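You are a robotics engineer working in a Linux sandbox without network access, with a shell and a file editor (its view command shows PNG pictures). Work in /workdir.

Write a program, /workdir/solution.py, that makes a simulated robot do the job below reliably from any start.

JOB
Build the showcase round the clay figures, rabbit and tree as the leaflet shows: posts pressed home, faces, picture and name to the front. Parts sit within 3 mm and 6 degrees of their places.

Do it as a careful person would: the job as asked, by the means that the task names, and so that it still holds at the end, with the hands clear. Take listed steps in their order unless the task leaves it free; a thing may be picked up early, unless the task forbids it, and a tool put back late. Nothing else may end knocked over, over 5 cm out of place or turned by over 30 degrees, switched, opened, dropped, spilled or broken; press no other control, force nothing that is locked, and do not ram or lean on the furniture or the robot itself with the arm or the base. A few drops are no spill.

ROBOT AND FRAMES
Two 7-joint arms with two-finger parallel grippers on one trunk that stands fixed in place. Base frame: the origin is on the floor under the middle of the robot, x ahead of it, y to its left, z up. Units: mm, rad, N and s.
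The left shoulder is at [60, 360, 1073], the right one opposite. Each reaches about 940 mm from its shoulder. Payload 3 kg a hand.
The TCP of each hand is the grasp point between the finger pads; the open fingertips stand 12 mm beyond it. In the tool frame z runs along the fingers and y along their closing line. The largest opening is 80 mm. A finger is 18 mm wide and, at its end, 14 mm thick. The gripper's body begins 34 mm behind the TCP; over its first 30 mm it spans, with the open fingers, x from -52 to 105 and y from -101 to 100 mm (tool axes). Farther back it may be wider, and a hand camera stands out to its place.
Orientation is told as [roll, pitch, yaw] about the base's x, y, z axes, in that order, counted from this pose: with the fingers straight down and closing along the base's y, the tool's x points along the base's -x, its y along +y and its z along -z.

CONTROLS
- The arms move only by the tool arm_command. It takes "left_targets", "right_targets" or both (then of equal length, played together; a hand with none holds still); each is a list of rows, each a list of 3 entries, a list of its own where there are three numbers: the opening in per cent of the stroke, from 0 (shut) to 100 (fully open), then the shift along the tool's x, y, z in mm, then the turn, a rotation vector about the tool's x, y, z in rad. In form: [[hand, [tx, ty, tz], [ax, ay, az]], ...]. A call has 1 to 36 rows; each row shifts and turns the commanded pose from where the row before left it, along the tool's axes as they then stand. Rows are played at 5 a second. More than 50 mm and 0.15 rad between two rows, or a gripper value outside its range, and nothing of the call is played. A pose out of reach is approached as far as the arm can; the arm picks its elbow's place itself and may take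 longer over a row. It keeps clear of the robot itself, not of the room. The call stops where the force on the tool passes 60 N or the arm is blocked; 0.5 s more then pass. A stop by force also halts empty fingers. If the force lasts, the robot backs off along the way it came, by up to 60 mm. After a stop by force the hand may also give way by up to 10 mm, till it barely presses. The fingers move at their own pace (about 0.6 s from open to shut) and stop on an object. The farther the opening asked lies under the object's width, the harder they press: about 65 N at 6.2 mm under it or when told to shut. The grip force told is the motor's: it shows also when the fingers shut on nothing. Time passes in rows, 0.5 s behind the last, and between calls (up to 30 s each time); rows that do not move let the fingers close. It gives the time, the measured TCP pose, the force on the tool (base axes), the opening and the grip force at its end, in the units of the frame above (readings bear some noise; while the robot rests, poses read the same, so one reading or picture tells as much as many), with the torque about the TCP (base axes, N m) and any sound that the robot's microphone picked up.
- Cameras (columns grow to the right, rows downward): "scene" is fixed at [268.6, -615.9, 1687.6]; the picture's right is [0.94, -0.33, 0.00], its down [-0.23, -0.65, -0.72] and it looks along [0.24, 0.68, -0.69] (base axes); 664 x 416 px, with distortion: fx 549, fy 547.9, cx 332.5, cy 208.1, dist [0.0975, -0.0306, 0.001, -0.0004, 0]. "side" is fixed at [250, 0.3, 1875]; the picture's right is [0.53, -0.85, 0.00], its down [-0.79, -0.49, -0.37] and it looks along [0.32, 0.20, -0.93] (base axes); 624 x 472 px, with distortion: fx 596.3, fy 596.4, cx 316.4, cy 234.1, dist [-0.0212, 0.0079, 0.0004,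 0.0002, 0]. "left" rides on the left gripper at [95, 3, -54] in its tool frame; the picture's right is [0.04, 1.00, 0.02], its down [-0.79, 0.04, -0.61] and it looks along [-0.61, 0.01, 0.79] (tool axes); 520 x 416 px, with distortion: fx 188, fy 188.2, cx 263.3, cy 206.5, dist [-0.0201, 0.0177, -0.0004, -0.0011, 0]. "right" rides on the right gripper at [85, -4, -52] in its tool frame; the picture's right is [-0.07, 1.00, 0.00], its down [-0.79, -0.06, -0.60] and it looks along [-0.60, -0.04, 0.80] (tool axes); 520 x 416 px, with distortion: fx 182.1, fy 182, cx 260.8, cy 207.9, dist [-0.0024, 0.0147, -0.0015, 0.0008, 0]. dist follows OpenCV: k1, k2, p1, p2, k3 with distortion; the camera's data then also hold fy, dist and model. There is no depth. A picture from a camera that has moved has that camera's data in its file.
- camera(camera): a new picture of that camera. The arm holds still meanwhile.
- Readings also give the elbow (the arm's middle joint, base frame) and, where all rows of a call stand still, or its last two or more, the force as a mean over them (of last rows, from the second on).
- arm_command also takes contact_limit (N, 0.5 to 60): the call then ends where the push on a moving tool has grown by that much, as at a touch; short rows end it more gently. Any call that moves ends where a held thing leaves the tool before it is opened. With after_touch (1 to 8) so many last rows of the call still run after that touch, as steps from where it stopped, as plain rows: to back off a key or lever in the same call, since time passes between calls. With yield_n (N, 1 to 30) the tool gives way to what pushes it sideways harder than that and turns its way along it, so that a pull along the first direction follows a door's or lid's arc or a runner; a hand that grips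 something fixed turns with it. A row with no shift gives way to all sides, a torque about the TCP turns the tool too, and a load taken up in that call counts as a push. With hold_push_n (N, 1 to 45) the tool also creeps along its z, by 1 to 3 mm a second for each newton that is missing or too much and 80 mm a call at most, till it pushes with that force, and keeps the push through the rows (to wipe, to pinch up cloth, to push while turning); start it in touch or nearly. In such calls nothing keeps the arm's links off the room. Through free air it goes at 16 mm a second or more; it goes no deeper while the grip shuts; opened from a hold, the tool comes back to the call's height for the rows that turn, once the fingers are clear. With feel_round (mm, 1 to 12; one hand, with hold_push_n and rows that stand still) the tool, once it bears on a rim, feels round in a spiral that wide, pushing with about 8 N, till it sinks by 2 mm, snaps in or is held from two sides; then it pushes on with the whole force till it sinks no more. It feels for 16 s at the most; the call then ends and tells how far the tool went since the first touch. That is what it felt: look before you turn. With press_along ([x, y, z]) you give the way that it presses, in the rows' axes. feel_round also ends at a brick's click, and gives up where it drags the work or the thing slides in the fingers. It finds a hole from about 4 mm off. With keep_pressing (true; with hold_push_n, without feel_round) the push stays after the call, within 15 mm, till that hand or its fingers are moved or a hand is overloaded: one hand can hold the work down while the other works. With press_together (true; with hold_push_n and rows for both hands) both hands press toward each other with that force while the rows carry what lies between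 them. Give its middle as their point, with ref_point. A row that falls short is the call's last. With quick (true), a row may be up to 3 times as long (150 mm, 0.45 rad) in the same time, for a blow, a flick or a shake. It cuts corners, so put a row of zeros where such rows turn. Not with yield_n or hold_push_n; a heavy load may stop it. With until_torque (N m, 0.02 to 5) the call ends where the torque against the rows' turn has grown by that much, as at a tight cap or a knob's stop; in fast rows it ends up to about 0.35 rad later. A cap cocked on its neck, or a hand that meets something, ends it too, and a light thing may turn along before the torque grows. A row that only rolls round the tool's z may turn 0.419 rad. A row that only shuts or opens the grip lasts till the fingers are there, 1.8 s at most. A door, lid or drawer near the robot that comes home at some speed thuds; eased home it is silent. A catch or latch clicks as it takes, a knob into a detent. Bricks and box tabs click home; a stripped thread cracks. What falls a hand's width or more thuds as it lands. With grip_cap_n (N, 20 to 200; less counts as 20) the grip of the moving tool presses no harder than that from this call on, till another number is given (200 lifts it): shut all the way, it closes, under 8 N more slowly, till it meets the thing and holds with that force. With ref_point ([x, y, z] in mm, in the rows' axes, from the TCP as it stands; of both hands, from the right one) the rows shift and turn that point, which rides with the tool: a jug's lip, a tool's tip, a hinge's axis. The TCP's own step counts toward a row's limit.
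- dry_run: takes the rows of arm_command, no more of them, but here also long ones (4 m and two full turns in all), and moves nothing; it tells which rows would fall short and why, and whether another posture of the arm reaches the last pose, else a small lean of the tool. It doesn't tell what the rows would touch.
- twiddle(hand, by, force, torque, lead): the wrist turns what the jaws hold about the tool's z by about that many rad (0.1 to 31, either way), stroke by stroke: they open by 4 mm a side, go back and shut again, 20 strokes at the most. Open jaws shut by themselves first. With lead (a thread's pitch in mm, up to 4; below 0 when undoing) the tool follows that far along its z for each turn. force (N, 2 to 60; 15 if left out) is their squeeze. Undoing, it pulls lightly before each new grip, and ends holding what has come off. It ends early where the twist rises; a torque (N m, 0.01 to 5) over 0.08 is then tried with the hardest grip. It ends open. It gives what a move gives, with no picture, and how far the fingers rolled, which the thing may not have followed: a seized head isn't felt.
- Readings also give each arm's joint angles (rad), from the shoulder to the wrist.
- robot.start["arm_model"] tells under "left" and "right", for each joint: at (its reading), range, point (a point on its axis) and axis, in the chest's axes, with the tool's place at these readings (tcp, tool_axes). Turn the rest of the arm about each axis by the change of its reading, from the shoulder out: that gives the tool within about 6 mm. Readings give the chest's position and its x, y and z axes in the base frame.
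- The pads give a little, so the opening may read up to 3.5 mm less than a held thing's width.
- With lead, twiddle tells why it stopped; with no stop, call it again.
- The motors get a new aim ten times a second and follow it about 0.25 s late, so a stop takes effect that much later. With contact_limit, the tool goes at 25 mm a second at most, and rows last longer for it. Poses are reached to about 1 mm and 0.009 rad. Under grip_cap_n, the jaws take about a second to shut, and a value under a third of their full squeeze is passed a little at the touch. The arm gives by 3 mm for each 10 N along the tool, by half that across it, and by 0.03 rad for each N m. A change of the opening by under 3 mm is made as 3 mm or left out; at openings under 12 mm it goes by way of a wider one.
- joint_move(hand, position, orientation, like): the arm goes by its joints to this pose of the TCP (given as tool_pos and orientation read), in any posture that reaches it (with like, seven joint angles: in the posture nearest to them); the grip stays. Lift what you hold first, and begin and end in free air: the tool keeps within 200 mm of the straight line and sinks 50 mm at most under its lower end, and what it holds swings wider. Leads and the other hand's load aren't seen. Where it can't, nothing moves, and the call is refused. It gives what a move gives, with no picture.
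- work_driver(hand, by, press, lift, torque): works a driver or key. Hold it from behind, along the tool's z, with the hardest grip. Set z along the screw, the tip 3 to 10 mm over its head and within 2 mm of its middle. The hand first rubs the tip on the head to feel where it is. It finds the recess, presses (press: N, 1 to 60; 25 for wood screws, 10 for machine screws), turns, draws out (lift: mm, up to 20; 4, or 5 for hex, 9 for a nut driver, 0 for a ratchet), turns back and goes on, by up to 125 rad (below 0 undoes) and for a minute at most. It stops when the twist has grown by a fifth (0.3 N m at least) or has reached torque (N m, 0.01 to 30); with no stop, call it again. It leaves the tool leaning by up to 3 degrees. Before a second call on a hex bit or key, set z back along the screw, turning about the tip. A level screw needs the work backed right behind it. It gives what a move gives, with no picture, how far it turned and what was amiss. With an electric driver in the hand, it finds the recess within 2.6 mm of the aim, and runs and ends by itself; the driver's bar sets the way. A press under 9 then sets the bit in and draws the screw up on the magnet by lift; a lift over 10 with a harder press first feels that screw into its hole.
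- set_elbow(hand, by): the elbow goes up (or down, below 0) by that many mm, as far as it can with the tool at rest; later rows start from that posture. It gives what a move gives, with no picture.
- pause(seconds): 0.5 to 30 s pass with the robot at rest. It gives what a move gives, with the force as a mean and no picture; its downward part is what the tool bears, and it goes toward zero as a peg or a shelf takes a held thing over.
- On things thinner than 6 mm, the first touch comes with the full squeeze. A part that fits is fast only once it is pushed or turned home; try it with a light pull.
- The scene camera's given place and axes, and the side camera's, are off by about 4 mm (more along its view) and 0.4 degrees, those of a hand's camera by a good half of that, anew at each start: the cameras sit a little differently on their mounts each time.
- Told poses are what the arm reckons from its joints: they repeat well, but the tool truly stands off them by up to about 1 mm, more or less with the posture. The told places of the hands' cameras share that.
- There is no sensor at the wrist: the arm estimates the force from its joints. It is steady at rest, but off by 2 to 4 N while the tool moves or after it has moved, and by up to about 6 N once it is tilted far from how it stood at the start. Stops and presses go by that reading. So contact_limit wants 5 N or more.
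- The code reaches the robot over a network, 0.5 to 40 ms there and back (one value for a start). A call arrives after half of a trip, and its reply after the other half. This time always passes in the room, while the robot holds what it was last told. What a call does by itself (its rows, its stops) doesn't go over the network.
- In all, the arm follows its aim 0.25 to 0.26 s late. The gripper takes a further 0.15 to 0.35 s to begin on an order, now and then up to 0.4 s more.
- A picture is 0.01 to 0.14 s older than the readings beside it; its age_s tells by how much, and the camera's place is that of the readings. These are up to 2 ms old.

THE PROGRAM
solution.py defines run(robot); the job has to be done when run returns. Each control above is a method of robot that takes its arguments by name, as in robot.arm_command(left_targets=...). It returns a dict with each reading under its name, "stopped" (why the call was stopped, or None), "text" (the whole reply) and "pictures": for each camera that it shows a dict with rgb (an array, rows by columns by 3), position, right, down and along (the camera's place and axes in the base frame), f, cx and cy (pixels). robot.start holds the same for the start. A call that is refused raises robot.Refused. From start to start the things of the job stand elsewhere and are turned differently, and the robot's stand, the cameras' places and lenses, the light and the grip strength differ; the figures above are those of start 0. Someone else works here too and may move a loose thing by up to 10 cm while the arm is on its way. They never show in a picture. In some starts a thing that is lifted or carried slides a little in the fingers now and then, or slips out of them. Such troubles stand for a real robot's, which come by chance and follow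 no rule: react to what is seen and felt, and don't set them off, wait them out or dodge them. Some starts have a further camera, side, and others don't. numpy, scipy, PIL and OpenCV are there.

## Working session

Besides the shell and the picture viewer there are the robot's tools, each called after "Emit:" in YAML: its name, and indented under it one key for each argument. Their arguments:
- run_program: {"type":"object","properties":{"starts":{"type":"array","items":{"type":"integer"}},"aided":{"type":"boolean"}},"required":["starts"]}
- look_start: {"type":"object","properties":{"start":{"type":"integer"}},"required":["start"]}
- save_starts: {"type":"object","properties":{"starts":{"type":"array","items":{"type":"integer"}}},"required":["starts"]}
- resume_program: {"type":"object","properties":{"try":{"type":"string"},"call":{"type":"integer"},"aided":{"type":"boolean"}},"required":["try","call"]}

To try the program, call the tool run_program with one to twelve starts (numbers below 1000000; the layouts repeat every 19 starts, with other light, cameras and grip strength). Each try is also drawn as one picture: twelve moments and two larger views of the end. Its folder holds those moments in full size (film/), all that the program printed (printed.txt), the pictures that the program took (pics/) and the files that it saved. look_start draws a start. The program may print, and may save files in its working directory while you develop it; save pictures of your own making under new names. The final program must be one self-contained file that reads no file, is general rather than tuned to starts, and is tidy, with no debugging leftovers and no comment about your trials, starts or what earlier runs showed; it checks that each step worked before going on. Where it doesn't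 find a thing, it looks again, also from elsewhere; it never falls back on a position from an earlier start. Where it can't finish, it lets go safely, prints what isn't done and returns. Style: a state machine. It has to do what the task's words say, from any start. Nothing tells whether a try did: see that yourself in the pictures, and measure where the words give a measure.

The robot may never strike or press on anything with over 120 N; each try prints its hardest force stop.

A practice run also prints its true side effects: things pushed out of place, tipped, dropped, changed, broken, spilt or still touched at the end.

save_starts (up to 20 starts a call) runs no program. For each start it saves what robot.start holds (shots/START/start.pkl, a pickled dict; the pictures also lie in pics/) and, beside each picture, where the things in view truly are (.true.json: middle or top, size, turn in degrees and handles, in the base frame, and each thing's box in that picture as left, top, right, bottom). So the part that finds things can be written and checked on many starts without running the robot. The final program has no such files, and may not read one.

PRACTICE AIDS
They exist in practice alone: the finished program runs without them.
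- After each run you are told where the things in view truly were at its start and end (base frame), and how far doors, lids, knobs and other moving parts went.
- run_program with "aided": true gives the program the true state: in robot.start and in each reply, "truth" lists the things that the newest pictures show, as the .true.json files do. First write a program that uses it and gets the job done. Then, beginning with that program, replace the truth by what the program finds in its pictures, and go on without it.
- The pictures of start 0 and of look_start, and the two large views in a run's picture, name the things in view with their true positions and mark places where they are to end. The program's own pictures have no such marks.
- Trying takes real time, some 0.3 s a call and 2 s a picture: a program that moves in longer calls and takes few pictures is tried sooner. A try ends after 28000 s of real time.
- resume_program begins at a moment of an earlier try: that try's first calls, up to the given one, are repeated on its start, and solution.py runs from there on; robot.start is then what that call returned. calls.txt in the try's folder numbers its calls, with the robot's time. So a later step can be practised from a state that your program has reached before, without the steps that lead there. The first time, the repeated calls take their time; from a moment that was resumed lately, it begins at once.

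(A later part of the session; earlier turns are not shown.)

```bash
cd /workdir && cat src/20_arm.py src/30_plinth.py src/40_survey.py
```

```text
# ---------------------------------------------------------------- arms

# A pose is [x, y, z, yaw, lean_x, lean_y]: the tool is turned about the vertical by yaw,
# which is not wrapped, and then leant by a level rotation vector.

FINGERS_DOWN = np.diag([-1.0, 1.0, -1.0])
UP = np.array([0.0, 0.0, 1.0])
STROKE = 80.0


class Trouble(Exception):
    """A step did not work out."""


def axes_of(pose):
    return turn([pose[4], pose[5], 0]) @ turn_z(pose[3]) @ FINGERS_DOWN


def lean_toward(direction):
    """The level rotation vector that turns the vertical into this direction."""
    pivot = np.cross(UP, direction)
    return unit(pivot) * math.atan2(np.linalg.norm(pivot), direction[2])


def pose_of(place, axes, near_yaw=0.0):
    lean = lean_toward(-axes[:, 2])
    rest = turn(-lean) @ axes @ FINGERS_DOWN
    return np.r_[place, near_yaw + wrap(math.atan2(rest[1, 0], rest[0, 0]) - near_yaw), lean[:2]]


def frame_of(pose):
    return Frame(pose[:3], axes_of(pose))


def shifted(pose, shift):
    return np.r_[pose[:3] + shift, pose[3:]]


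def at_height(pose, z):
    return np.r_[pose[:2], z, pose[3:]]


def nearest_on(path, pose):
    """The pose on the path that lies nearest to the given one."""
    weights = np.array([1, 1, 1, 100, 100, 100])
    starts, ways = np.array(path[:-1]) * weights, np.diff(path, axis=0) * weights
    shares = np.sum((pose * weights - starts) * ways, 1) / np.maximum(np.sum(ways ** 2, 1), 1e-9)
    nearest = starts + np.clip(shares, 0, 1)[:, None] * ways
    return nearest[np.argmin(np.linalg.norm(nearest - pose * weights, axis=1))] / weights


def corners(low, high):
    return np.array(list(itertools.product(*zip(low, high))), float)


def finger_edges(opening):
    """The edges of the pads that the hand's own camera sees, in the tool's axes."""
    rows = []
    for s in (-1, 1):
        inner, back, outer = (s * (opening / 2 + d) for d in (0, 9.37, 14.28))
        rows += [line((8.8, back, -5.4), (8.8, back, 9.75), 8, (0, -s, 0), 0.15),
                 line((8.8, inner, 9.75), (8.8, back, 9.75), 5, (0, 0, -1), 0.25),
                 line((-8.8, inner, -5.4), (-8.8, back, -5.4), 5, (1, 0, 0), 0.25),
                 line((8.8, outer, -5.4), (8.8, outer, 9.75), 5, trim=0.15)]
    return np.vstack(rows)


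class Arm:
    """One arm with its gripper and camera."""

    def __init__(self, robot, side):
        self.robot, self.side = robot, side
        self.sign = 1 if side == "left" else -1
        model = robot.start["arm_model"][side]
        joints = np.array(model["point"], float)
        self.shoulder = joints[0] + robot.start["chest position"]
        self.span = np.linalg.norm(joints[3] - joints[0]) + np.linalg.norm(joints[4] - joints[3])
        to_wrist = np.array(model["tool_axes"]) @ (joints[4] - model["tcp"])
        self.wrist_back, self.wrist_aside = -to_wrist[2], math.hypot(*to_wrist[:2])
        self.pose, self.heard = np.zeros(6), ""
        self.take(robot.start)
        self.aim = self.pose.copy()
        self.asked = min(self.opening, STROKE)
        self.fix, self.board, self.leaflet = np.zeros(6), None, None
        self.mounts, self.tones = [], []
        self.rest = np.array([600.0, self.sign * 560.0, self.shoulder[2] - 80, 0, 0, 0])
        self.easy_joints = list(model["at"])

    def take(self, reply):
        def read(name):
            return np.array(reply[f"{self.side}_{name}"], float)

        roll, pitch, yaw = read("orientation")
        axes = turn_z(yaw) @ turn([0, pitch, 0]) @ turn([roll, 0, 0]) @ FINGERS_DOWN
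        self.pose = pose_of(read("tool_pos"), axes, self.pose[3])
        self.joints, self.opening = read("joint angles"), float(read("opening"))
        self.heard += str(reply.get("heard") or "")

    def slack(self, pose):
        """How far the arm is from being fully stretched at this pose."""
        back = -axes_of(pose)[:, 2]
        way = self.shoulder - pose[:3] - self.wrist_back * back
        along = way @ back
        return self.span - math.hypot(along, np.linalg.norm(way - along * back) - self.wrist_aside)

    def easy_yaw(self, place):
        """The yaw at which the last joint is in the middle of its range."""
        way = place[:2] - self.shoulder[:2]
        return math.atan2(way[1], way[0]) - self.sign * math.pi / 4

    def holding(self, held, frame):
        """The pose at which a thing that is held so has this frame on the board."""
        tool = self.board.carry(frame).carry(held.inverse())
        return pose_of(tool.origin, tool.axes, self.easy_yaw(tool.origin))

    def within_reach(self, pose, slack=22.0):
        """The pose, leant toward the shoulder no more than it takes to reach it."""
        pose = np.array(pose, float)
        step = 0.03 * np.cross(UP, unit((self.shoulder - pose[:3]) * [1, 1, 0]))[:2]
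        for _ in range(18):
            if self.slack(pose) < slack:
                pose[4:] += step
        while self.slack(pose) < slack:
            pose[:2] += 5 * unit(self.shoulder[:2] - pose[:2])
        return pose

    def targets(self, path):
        """The rows that lead through the poses, as the argument of a call."""
        rows = []
        for last, pose in zip([self.aim, *path], path):
            step = frame_of(last).sees(frame_of(pose))
            rows.append([100 * self.asked / STROKE, step.origin.tolist(), cv2.Rodrigues(step.axes)[0].ravel().tolist()])
        return {f"{self.side}_targets": rows}

    def can_follow(self, poses):
        poses = [self.within_reach(pose, 3.0) for pose in poses]
        path = [step for ends in zip([self.aim, *poses], poses) for step in np.linspace(*ends, 6)[1:]]
        return "fall short" not in self.robot.dry_run(**self.targets(path))["text"]

    def cramped(self):
        """Whether the shoulder or the wrist has swung over into a posture that leaves little play."""
        return (self.joints[1] < 0 and abs(self.joints[2]) > 1.2) or abs(self.joints[4]) > 1.7

    def unwind(self):
        """Goes from its rest into free air, takes its easy posture there and comes back."""
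        self.move(shifted(self.rest, (-120, -40 * self.sign, 70)))
        self.take(self.robot.joint_move(hand=self.side, position=self.aim[:3].tolist(), orientation=[0, 0, 0],
                                        like=self.easy_joints))
        self.aim = self.pose.copy()
        self.move(self.rest)

    def play(self, path, **options):
        """Sends the poses as rows, one each; returns why the arm stopped early, if it did."""
        for first in range(0, len(path), 36):
            part = path[first:first + 36]
            reply = self.robot.arm_command(**self.targets(part), **options)
            self.pose[3] = (self.aim[3] + part[-1][3]) / 2
            self.take(reply)
            self.aim = nearest_on([self.aim, *part], self.pose) if reply["stopped"] else np.array(part[-1], float)
            if reply["stopped"]:
                return reply["stopped"]
        return None

    def path(self, *poses, step=40.0, eased=True):
        rows, last = [], self.aim
        for pose in poses:
            way = np.asarray(pose, float) - last
            size = max(np.linalg.norm(way[:3]) / step, (abs(way[3]) + np.linalg.norm(way[4:])) / 0.14)
            count = max(1, math.ceil(size))
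            shares = np.r_[0.4, np.ones(count), 0.4] if eased and count > 1 else np.ones(count)
            rows += [last + way * t for t in np.cumsum(shares) / shares.sum()]
            last = rows[-1]
        return rows

    def move(self, *poses, step=40.0, settle=0):
        """Goes through free air along the poses and stands still for some rows."""
        rows = self.path(*poses, step=step)
        stopped = self.play(rows + [rows[-1]] * settle)
        miss = self.pose - rows[-1]
        if stopped or np.linalg.norm(miss[:3]) > 6 or np.linalg.norm(miss[3:]) > 0.06:
            self.aim = self.pose.copy()
            raise Trouble(f"the {self.side} arm did not get there ({stopped or 'it fell short'})")
        self.aim += 0.3 * miss

    def feel(self, pose, limit=7.0, step=5.0):
        """Goes toward the pose; tells whether it met something, which it did if a second go gets no farther."""
        for go in range(6):
            before = self.pose[:3].copy()
            if not self.play(self.path(pose, step=step, eased=False) + [pose], contact_limit=limit):
                return False
            if go and np.linalg.norm(self.pose[:3] - before) < 1.0:
                break
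            step = min(step, 2.5)
        return True

    def feel_along(self, poses, limit=7.0):
        return any(self.feel(pose, limit) for pose in poses)

    def grip(self, opening, force=None):
        self.asked = float(np.clip(opening, 0, STROKE))
        self.play([self.aim] * 2, **({} if force is None else {"grip_cap_n": force}))

    def look(self):
        """A picture of the hand's camera, with the fingers masked and the tool's pose beside it."""
        shot = Shot(self.robot.camera(camera=self.side)["pictures"][self.side], self.fix)
        self.mounts.append(shot.told_axes @ np.c_[axes_of(self.pose), self.pose[:3] - shot.told_place])
        mount = np.mean(self.mounts, 0)
        u, _, vt = np.linalg.svd(shot.told_axes.T @ mount[:, :3])
        shot.tool = Frame(shot.told_place + shot.told_axes.T @ mount[:, 3], u @ vt)
        self.tones.append(shot.rgb.mean((0, 1)))
        shot.opening, shot.tone = self.opening, np.mean(self.tones[:2], 0)
        half = self.opening / 2
        for s in (-1, 1):
            pad = corners((-10, half - 2, -8), (10, half + 17, 12))
            shank = np.vstack([corners((-11, half + 4, -6), (11, half + 18, -6)),
                               corners((-12, half + 9, -38), (12, half + 29, -21))])
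            for body in (pad, shank):
                shot = shot.without(shot.tool.to_base(body * [1, s, 1]))
        return shot.without(shot.tool.to_base(corners((-20, -100, -60), (22, 100, -33))))


# ---------------------------------------------------------------- the plinth

# The kit's drawing, in mm at scale 1. The board's frame has its origin under the plinth's middle,
# x to the right as seen from the front, y to the back and z up.

PLINTH_TOP = 22.0
HOLES = [(-75, 60), (75, 60), (-75, -40), (75, -40)]
SLOT = (0, -62)
SEATS = {"pink figure": (-42, 2), "purple figure": (0, 2), "rabbit": (44, -13), "tree": (44, 32)}
PLINTH_EDGES = np.vstack(
    [oblong(x, y, PLINTH_TOP, 8.5, 8.5, (3, 3), 1, 0.3) for x, y in HOLES]
    + [oblong(*SLOT, PLINTH_TOP, 60.9, 4.55, (10, 0), 1, 0.1), oblong(*SLOT, PLINTH_TOP, 60.9, 4.55, (0, 2), 1, 0.45)]
    + [ring(x, y, PLINTH_TOP, 16.5, 16, 1) for x, y in SEATS.values()])


def plan_view(shot, frame, xs, ys, z):
    """The picture as it would look from above on a level plane, and where it shows that plane."""
    x, y = np.meshgrid(xs, ys)
    pixels = shot.project(frame.to_base(np.stack([x, y, np.full(x.shape, z)], -1)))
    return shot.sample(pixels), shot.shows(pixels)


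def dark_spots(view, valid, size):
    """How much darker than its surroundings each small spot of the view is."""
    light = np.log(np.maximum(view.mean(2), 0) + 12)
    disc = cv2.getStructuringElement(cv2.MORPH_ELLIPSE, (size, size))
    depth = cv2.morphologyEx(light, cv2.MORPH_BLACKHAT, disc) * valid
    return cv2.GaussianBlur(np.minimum(depth, 0.8).astype(np.float32), (0, 0), 1.0)


def slid(image, shift):
    """The image read at each pixel plus the shift."""
    matrix = np.array([[1, 0, shift[0]], [0, 1, shift[1]]], float)
    return cv2.warpAffine(image, matrix, image.shape[::-1], flags=cv2.INTER_LINEAR | cv2.WARP_INVERSE_MAP)


def spot_plinth(shot, z, middle, span):
    """Searches a level plane for the pattern of four holes and a slot: score, holes' pixels and middle."""
    cell = 2.0
    xs, ys = (np.arange(m - s, m + s, cell) for m, s in zip(middle, span))
    spots = dark_spots(*plan_view(shot, LEVEL, xs, ys, z), 9)
    marks = np.array(HOLES + [(x, SLOT[1]) for x in (-22, 0, 22)], float)
    plain = np.array([(-75, 10), (75, 10), (-35, 60), (0, 60), (-35, -40), (0, -40), (35, -45), (-55, -62), (55, -62)])
    best = (-1.0, None)
    for yaw in np.radians(np.arange(-120, -59, 2.0)):
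        for scale in np.arange(0.84, 1.15, 0.03):
            form = scale * turn_z(yaw)[:2, :2]
            layers = np.array([slid(spots, form @ mark / cell) for mark in marks])
            clutter = np.mean([slid(spots, form @ mark / cell) for mark in plain], 0)
            score = (layers.mean(0) + layers.min(0)) / 2 - clutter
            row, column = np.unravel_index(np.argmax(score), score.shape)
            if score[row, column] > best[0]:
                best = (float(score[row, column]), marks[:4] @ form.T + (xs[column], ys[row]))
    return best[0], shot.project(np.c_[best[1], np.full(4, z)]), best[1].mean(0)


def board_from_sightings(sightings):
    """The board's frame from the holes' pixels in two or more pictures."""
    holes = []
    for index in range(4):
        normal, target = np.zeros((3, 3)), np.zeros(3)
        for shot, pixels in sightings:
            ray = shot.rays(pixels[index])[0]
            across = np.eye(3) - np.outer(ray, ray)
            normal, target = normal + across, target + across @ shot.place
        holes.append(np.linalg.solve(normal, target))
    holes = np.array(holes)
    seen, drawn = holes[:, :2] @ [1, 1j], np.array(HOLES) @ [1, 1j]
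    form = np.vdot(drawn - drawn.mean(), seen) / np.sum(np.abs(drawn - drawn.mean()) ** 2)
    origin = seen.mean() - form * drawn.mean()
    return Frame((origin.real, origin.imag, holes[:, 2].mean() - PLINTH_TOP * abs(form)),
                 turn_z(np.angle(form)), abs(form))


def camera_shift(shots):
    """A first fix for a hand's camera: the shift that best lays the drawn fingers on the seen ones."""
    across = np.arange(-7, 7.1, 0.5)
    shifts = np.array(list(itertools.product(across, across, np.arange(-10, 10.1, 1.0))))
    score = 0
    for shot in shots:
        shot.correct(np.zeros(6))
        edges = shot.tool.edges(finger_edges(shot.opening))
        light = np.log(cv2.GaussianBlur(shot.rgb.mean(2), (0, 0), 0.7) + 10)
        points = edges[:, :3] - (shifts @ shot.axes)[:, None]
        outside, inside = (shot.sample(shot.project(points + s * edges[:, 6:9]), light) for s in (-0.9, 0.9))
        score = score + np.clip(outside - inside, -0.2, 0.5).mean(1)
    return np.r_[shifts[np.argmax(score)], 0, 0, 0]


def calibrate(shots, board, fix, reaches):
    """Fits the board's frame and the camera's seat on the hand to the plinth's and the fingers' edges."""
    def board_at(x):
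        top = board.child((x[0], x[1], PLINTH_TOP + x[2]), x[3], x[4:6])
        return Frame(top.origin, top.axes, x[6]).child((0, 0, -PLINTH_TOP))

    def model(x, shot):
        shot.correct(x[7:])
        return np.vstack([board_at(x).edges(PLINTH_EDGES), shot.tool.edges(finger_edges(shot.opening))])

    def visible(x, shot, edges):
        return shot.shows(shot.project(edges[:, :3])) | (np.arange(len(edges)) >= len(PLINTH_EDGES))

    board = Frame(board.origin, turn_z(board.yaw), board.scale)
    spread = [10, 10, 10, 0.05, 0.002, 0.002, 0.03, 4, 4, 8, 0.008, 0.008, 0.008]
    start = np.r_[np.zeros(6), board.scale, np.zeros(6)]
    fit = fit_edges(shots, model, np.r_[start[:7], fix], spread, reaches, visible=visible, prior=start)
    return board_at(fit.x), fit.x[7:], fit


def sight_plinth(arm, guesses):
    """Looks down from above each guess in turn till two pictures agree on where the plinth is."""
    height = arm.shoulder[2] - 50
    plane = height - 250
    for guess in guesses:
        sightings = []
        for aside in (30, 110, -40):
            arm.move(arm.within_reach([min(guess[0] - 50, 620), guess[1] + arm.sign * aside, height, 0, 0, 0]), settle=2)
            shot = arm.look()
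            score, pixels, place = spot_plinth(shot, plane, guess, (220, 320))
            if score > 0.28:
                sightings.append((shot, pixels))
                guess = place
            if len(sightings) >= 2:
                board = board_from_sightings(sightings[-2:])
                if 0.8 < board.scale < 1.15:
                    yield board, [shot for shot, _ in sightings[-2:]]


def view_pose(arm, board, place, yaw, lean=0.0):
    """A pose with the TCP at a place of the board; yaw 0 looks to the back, lean makes the view flatter."""
    yaw += board.yaw + math.pi / 2
    return arm.within_reach(np.r_[board.to_base(place), yaw, lean * math.sin(yaw), -lean * math.cos(yaw)])


def sight_leaflet(board, shots):
    """The frame, on the board, of the edge on which the leaflet stands behind the racks."""
    foot, views = line((-160, 0, 0), (160, 0, 0), 40, UP, 0), []
    for shot in shots:
        for box in (((-290, -95, 0), (300, 168, 0)), ((-270, 130, 0), (-120, 145, 105)), ((120, 125, 0), (290, 150, 120))):
            shot = shot.without(board.to_base(corners(*box)))
        views.append(shot.filtered(PAPER))
    feet = [LEVEL.child((0, 205, TABLE[6]), yaw) for yaw in spaced(0.2, 0.01)]
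    shifts = np.outer(spaced(45, 1.5), (0, 1, 0))
    votes = np.array([sum(edge_votes(view, board.carry(frame).edges(foot), board.to_base(shifts) - board.origin, 2)[0]
                          for view in views) for frame in feet])
    which, where = np.unravel_index(np.argmax(votes), votes.shape)
    return feet[which].shifted(shifts[where]) if votes.max() > 25 else LEVEL.child((0, 180, TABLE[6]))


def survey(arm, guesses):
    """Finds the plinth and the leaflet with this hand's camera and learns how that camera sits on the hand."""
    for board, shots in sight_plinth(arm, guesses):
        board, fix, fit = calibrate(shots, board, camera_shift(shots), (6, 4, 2))
        if fit.share < 0.4:
            continue
        views = [((0, 10, 190), 0.0), ((0, 10, 135), 0.0), ((0, 0, 135), -1.3 * arm.sign), ((0, -25, 135), -2.5 * arm.sign)]
        for place, yaw in views:
            arm.fix = fix
            arm.move(view_pose(arm, board, place, yaw), settle=3)
            shots.append(arm.look())
            board, fix, fit = calibrate(shots, board, fix, (5, 3, 2))
            if fit.share < 0.5:
                break
        else:
            arm.fix, arm.board, arm.leaflet = fix, board, sight_leaflet(board, shots[:4])
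            return
    raise Trouble("the plinth was not found")
```

```bash
cd /workdir && cat src/50_plan.py src/60_figures.py
```

```text
# ---------------------------------------------------------------- room for the hand

# Solids are upright prisms with rounded corners in the board's frame:
# x, y, yaw, half width, half depth, radius of the corners and top.

TABLE = (0, 310, 0, 900, 500, 0, -12)
BOARD = (5, 32, 0, 290, 125, 0, 0)
PANE_RACK = (-195, 67, 0, 35, 80, 0, 15)
POST_RACK = (205, 135, 0, 85, 15, 0, 14)
HOLDER = (205, 75, 0, 20, 12, 0, 8)
PAD = (210, -30, 0, 50, 40, 0, 10)
GROUND = [TABLE, BOARD, PANE_RACK, POST_RACK, HOLDER, PAD]
STOCK = ([(-195, y + 2, 0, half, 1.5, 5, 101) for y, half in ((0, 42), (45, 42), (90, 67), (135, 67))]
         + [(x, 135, 0, 8, 8, 0, 120) for x in (135, 181, 227, 273)])
KEEP_OFF = [(-620, 360, 0, 300, 300, 0, 50), (650, 350, 0, 300, 300, 0, 50)]
LEAFLET_NORMAL = np.array([0, -0.892, 0.451])

# A grasp has the TCP at a point of the thing. At yaw 0 the fingers close along its x and the camera
# is on its -y side; pitch leans the hand toward the camera's side.
Grasp = namedtuple("Grasp", "point yaw pitch width opening cost")
Plan = namedtuple("Plan", "arm grasp source goal")


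def box_points(low, high, step):
    """Points on the faces of a box."""
    sides = [np.linspace(a, b, max(2, math.ceil((b - a) / step) + 1)) for a, b in zip(low, high)]
    points = np.array(list(itertools.product(*sides)))
    return points[np.any((points == low) | (points == high), 1)]


FINGER_POINTS = np.vstack([box_points((-9, 0, -8), (9, 14.5, 12), 5), box_points((-10, 6, -16), (10, 21, -14), 5),
                           box_points((-11, 11, -34), (11, 27, -23), 6)])
BODY_POINTS = np.vstack([box_points((-21, -101, -70), (21, 101, -35), 12),
                         box_points((-32, -101, -110), (32, 101, -80), 30),
                         box_points((-53, -18, -83), (-30, 18, -45), 10),
                         box_points((80, -20, -60), (104, 20, -46), 10),
                         box_points((68, -20, -86), (116, 20, -60), 12),
                         box_points((-70, -70, -270), (70, 70, -112), 45)])


def finger_points(opening):
    return np.vstack([(FINGER_POINTS + (0, opening / 2, 0)) * (1, s, 1) for s in (-1, 1)])


def hand_points(*openings):
    return np.vstack([BODY_POINTS, *map(finger_points, openings)])


def tips_over(floor, pitch, scale):
    """The height of a grasp at which the fingertips stay just over a floor."""
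    return floor + (12 * math.cos(pitch) + 9 * abs(math.sin(pitch)) + 2) / scale


def held_by(grasp, scale):
    """The thing's frame in the tool's axes."""
    axes = (turn_z(grasp.yaw + math.pi / 2) @ turn([0, -grasp.pitch, 0]) @ FINGERS_DOWN).T
    return Frame(-scale * axes @ grasp.point, axes, scale)


def beside(points, solids):
    """For each solid and point, how far the point lies beside the solid as seen from above."""
    x, y, yaw, width, depth, radius, _ = np.array(solids, float).T[:, :, None]
    flat = (points[:, 0] - x + 1j * (points[:, 1] - y)) * np.exp(-1j * yaw)
    dx, dy = np.abs(flat.real) - width, np.abs(flat.imag) - depth
    return np.hypot(np.maximum(dx, 0), np.maximum(dy, 0)) + np.minimum(np.maximum(dx, dy), 0) - radius


def top_under(points, solids, margin=0.0):
    return np.max(np.where(beside(points, solids) < margin, np.array(solids)[:, 6:], TABLE[6]), 0)


def in_sight(points, eye, solids):
    steps = (points + np.arange(2, 150, 4)[:, None, None] * unit(eye - points)).reshape(-1, 3)
    return np.all((top_under(steps, solids, -0.5) < steps[:, 2]).reshape(-1, len(points)), 0)


def gap_to(points, solids):
    """The least distance from the points to the solids; heights are better known and count double."""
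    aside, above = beside(points, solids), 2 * (points[:, 2] - np.array(solids)[:, 6:])
    return np.min(np.hypot(np.maximum(aside, 0), np.maximum(above, 0)) + np.minimum(np.maximum(aside, above), 0))


def clearance(arm, pose, opening, solids):
    """How near the hand comes to anything at this pose."""
    points = arm.board.to_local(frame_of(pose).to_base(hand_points(opening)))
    return arm.board.scale * min(gap_to(points, solids), np.min(arm.leaflet.to_local(points) @ LEAFLET_NORMAL) - 6)


def strain(arm, pose, rise, opening, solids):
    """What speaks against this pose; infinite where the arm cannot take it and rise from it."""
    twist, lean = abs(pose[3] - arm.easy_yaw(pose)), np.linalg.norm(pose[4:])
    slack = min(arm.slack(pose), arm.slack(shifted(pose, rise * UP)))
    if twist > 2.5 or slack < 10 or lean > 1.25:
        return math.inf
    room = clearance(arm, pose, opening, solids)
    if room < 1.5:
        return math.inf
    return 0.1 * twist + max(twist - 1.8, 0) + 1.5 * lean + max(35 - slack, 0) ** 2 / 150 + max(9 - room, 0) ** 2 / 12


def ranked_plans(arms, grasps, sources, goals, solids):
    """The plans with their costs, the cheapest first. Sources and goals are frames, each with a cost."""
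    def strain_at(plan, frame, rise):
        pose = plan.arm.holding(held_by(plan.grasp, plan.arm.board.scale), frame)
        return strain(plan.arm, pose, rise, plan.grasp.opening, solids)

    def add(cost, plan, checked=False):
        if cost < math.inf:
            heapq.heappush(heap, (cost, next(order), plan, checked))

    heap, order = [], itertools.count()
    for (rank, arm), grasp, (extra, source) in itertools.product(enumerate(arms), grasps, sources):
        add(0.7 * rank + extra + grasp.cost, Plan(arm, grasp, source, None))
    while heap:
        cost, _, plan, checked = heapq.heappop(heap)
        if checked:
            yield cost, plan
        elif plan.goal:
            add(cost + strain_at(plan, plan.goal, 140), plan, True)
        else:
            cost += strain_at(plan, plan.source, 60)
            for extra, goal in goals:
                add(cost + extra, plan._replace(goal=goal))


# ---------------------------------------------------------------- seeing the clay figures

# A figure is drawn, facing -y, as lumps of clay. A lump is an ellipsoid: colour, middle, radii, roll about y,
# and the heights between which it is cut off. A lump off the middle has a mirror twin.


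def lump(colour, middle, radii, roll=0.0, low=0.0, high=99.0):
    return [(colour, np.multiply(middle, (s, 1, 1)), turn([0, s * roll, 0]) / radii, low, high)
            for s in ((1, -1) if middle[0] else (1,))]


FOOT = lump("grass", (0, 0, 4), (15, 15, 500), high=8)


def doll(dress, hair):
    return (FOOT + lump("blue", (4.7, -1.7, 11.7), (4.2, 6.3, 12.2), high=20)
            + lump(dress, (0, 0, 22.3), (14.1, 14.1, 26.2), low=21.7)
            + lump("skin", (11.8, -2.1, 37.1), (2.1, 2.7, 8.7), -0.49)
            + lump("skin", (0, -0.3, 57.8), (13.2, 13.7, 12.7))
            + lump(hair, (0, 1.3, 59.4), (14.1, 12.9, 12.8))
            + lump(hair, (0, -3.3, 65.4), (10.8, 8.7, 5.7))
            + lump(hair, (11.1, -1.1, 56.8), (3.2, 5.5, 5.5), 0.12)
            + lump(hair, (0, 2, 74.9), (5.4, 5.4, 4.5))
            + lump("black", (5, -11.3, 58.4), (2, 2, 1.8)))


LUMPS = {
    "pink figure": doll("pink", "brown"),
    "purple figure": doll("purple", "yellow"),
    "rabbit": (FOOT + lump("white", (0, 0.3, 16.7), (9.5, 10.5, 10.1)) + lump("white", (0, -3.6, 30.2), (8, 7.5, 7.2))
               + lump("white", (4, -2.7, 42.1), (2.6, 2.2, 7.9), 0.17) + lump("black", (3.5, -10.2, 31.5), (1.1, 1, 1.3))
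               + lump("pink", (0, -10.9, 28.7), (1.4, 1.4, 1))),
    "tree": (FOOT + lump("brown", (0, 0, 14), (5.3, 5.3, 500), high=22)
             + lump("fir", (0, 0, 29.3), (19.8, 19.8, 17.4), low=21, high=42)
             + lump("fir", (0, 0, 43.4), (16.4, 16.4, 17.6), low=42, high=60)
             + lump("fir", (0, 0, 42.7), (13.4, 13.4, 41.4), low=60))}


# Each colour's tint against the room's mean, and how far its saturation, hue and brightness may stray.
COLOURS = {"grass": ((-0.4, -0.15, -0.6), (0.11, 0.08, 0.3)), "fir": ((-0.54, 0.0, -0.7), (0.11, 0.09, 0.28)),
           "pink": ((0.37, 0.07, -0.1), (0.09, 0.09, 0.3)), "purple": ((0.15, 0.45, -0.2), (0.12, 0.07, 0.3)),
           "brown": ((0.26, -0.24, -0.7), (0.11, 0.1, 0.25)), "yellow": ((0.07, -0.6, -0.08), (0.2, 0.07, 0.28)),
           "white": ((-0.06, 0.12, 0.12), (0.07, 0.04, 0.3)), "skin": ((0.11, -0.06, 0.02), (0.07, 0.08, 0.28)),
           "blue": ((-0.34, 0.4, -0.7), (0.16, 0.11, 0.3)), "black": ((0.0, 0.05, -0.9), (0.1, 0.1, 0.35))}


def tint(rgb):
    """Colours as red against green, blue against yellow and brightness, each as a logarithm."""
    mix = np.array([[1, -0.5, 1 / 3], [-1, -0.5, 1 / 3], [0, 1, 1 / 3]], np.float32)
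    return np.log(np.maximum(rgb, 0) + 10) @ mix


def likeness(shot, colour):
    """For each pixel, the log odds that it shows this colour rather than anything else in the picture."""
    if "tints" not in shot.maps:
        tints = tint(cv2.GaussianBlur(shot.rgb, (0, 0), 0.6)) - tint(shot.tone)
        cells = np.clip(tints / (0.04, 0.04, 0.1) + 30.5, 0, 60).astype(int)
        index = np.ravel_multi_index(tuple(cells.T), (61, 61, 61)).T
        counts = ndimage.gaussian_filter(np.bincount(index.ravel(), minlength=61 ** 3).reshape(61, 61, 61) / index.size, 1.1)
        shot.maps.update(tints=tints, density=np.maximum(counts.ravel()[index] / (0.04 * 0.04 * 0.1) - 1.5, 1.0))
    if colour not in shot.maps:
        mean, spread = np.array(COLOURS[colour])
        distance = np.sum(((shot.maps["tints"] - mean) @ turn_z(math.atan2(mean[1], mean[0])) / spread) ** 2, 2)
        odds = 0.08 / spread.prod() * (1 + distance / 8) ** -5.5 / shot.maps["density"]
        shot.maps[colour] = np.log(0.2 + odds / (1 + odds / 8)).astype(np.float32)
    return shot.maps[colour]


def cast(lumps, origin, rays):
    """How far along each ray it first meets the figure, and which lump that is (-1 for none)."""
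    depth, which = np.full(len(rays), np.inf), np.full(len(rays), -1)
    for index, (_, middle, form, low, high) in enumerate(lumps):
        start, ways = (origin - middle) @ form, rays @ form
        a, b = np.einsum("ij,ij->i", ways, ways), ways @ start
        square = b * b - a * (start @ start - 1)
        met = np.nonzero(square > 0)[0]
        root = np.sqrt(square[met])
        cuts = np.array([[low - origin[2]], [high - origin[2]]]) / (rays[met, 2] + 1e-12)
        near = np.maximum((-b[met] - root) / a[met], cuts.min(0))
        first = near < np.minimum(np.minimum((root - b[met]) / a[met], cuts.max(0)), depth[met])
        depth[met[first]], which[met[first]] = near[first], index
    return depth, which


def render(name, eye, cell):
    """The figure as it looks from the eye, on a grid: points on it, their distances and their lumps."""
    height = 50 if name == "rabbit" else 84
    middle = np.array([0, 0, height / 2])
    ahead = unit(middle - eye)
    right = unit(np.cross(ahead, UP))
    across, down = np.meshgrid(np.arange(-23, 23, cell), np.arange(-height / 2 - 9, height / 2 + 9, cell))
    rays = unit(middle - eye + np.outer(across, right) + np.outer(down, np.cross(ahead, right)))
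    depth, which = cast(LUMPS[name], eye, rays)
    points = eye + rays * np.where(which < 0, np.linalg.norm(middle - eye), depth)[:, None]
    return points.reshape(across.shape + (3,)), depth.reshape(across.shape), which.reshape(across.shape)


def figure_odds(name, frame, shot, shifts, cell):
    """How well the picture's colours agree with the figure at each shift from the frame, and how much of it shows."""
    points, _, which = render(name, frame.to_local(shot.place), cell)
    colours = np.array([part[0] for part in LUMPS[name]])[which]
    odds, shown = 0, 0
    for colour in set(colours[which >= 0]):
        pixels = shot.project(frame.to_base(points[(which >= 0) & (colours == colour)]) + shifts[:, None])
        seen = shot.shows(pixels)
        odds, shown = odds + np.sum(shot.sample(pixels, likeness(shot, colour)) * seen, 1), shown + seen.sum(1)
    return odds * cell ** 2, shown * cell ** 2


def figure_outline(name, eye):
    """The figure's edge model as it looks from the eye, in the figure's axes."""
    points, depth, which = render(name, eye, 0.3)
    colours = [part[0] for part in LUMPS[name]]
    label = np.array([colours.index(colour) for colour in colours] + [-1])[which]
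    right, down = unit(points[0, 1] - points[0, 0]), unit(points[1, 0] - points[0, 0])
    rows = [np.zeros((0, 9))]
    for index in set(label[label >= 0]):
        black = colours[index] == "black"
        inside = label == index
        slope_down, slope_right = np.gradient(cv2.GaussianBlur(inside.astype(np.float32), (0, 0), 2.0))
        for step in ((0, 1), (1, 0), (0, -1), (-1, 0)):
            front = inside & ~np.roll(inside, step, (0, 1)) & (black | (depth < np.roll(depth, step, (0, 1))))
            front &= (points[..., 2] > 5.5) & ((np.abs(slope_right) > np.abs(slope_down)) == (step[0] == 0))
            at = tuple(np.array(np.nonzero(front))[:, 1::2 if black else 6])
            inward = unit(np.outer(slope_right[at], right) + np.outer(slope_down[at], down))
            along = np.cross(inward, np.cross(right, down))
            rows.append(np.c_[points[at] - 0.15 * (step[0] * down + step[1] * right), along, inward * black])
    return np.vstack(rows)
```

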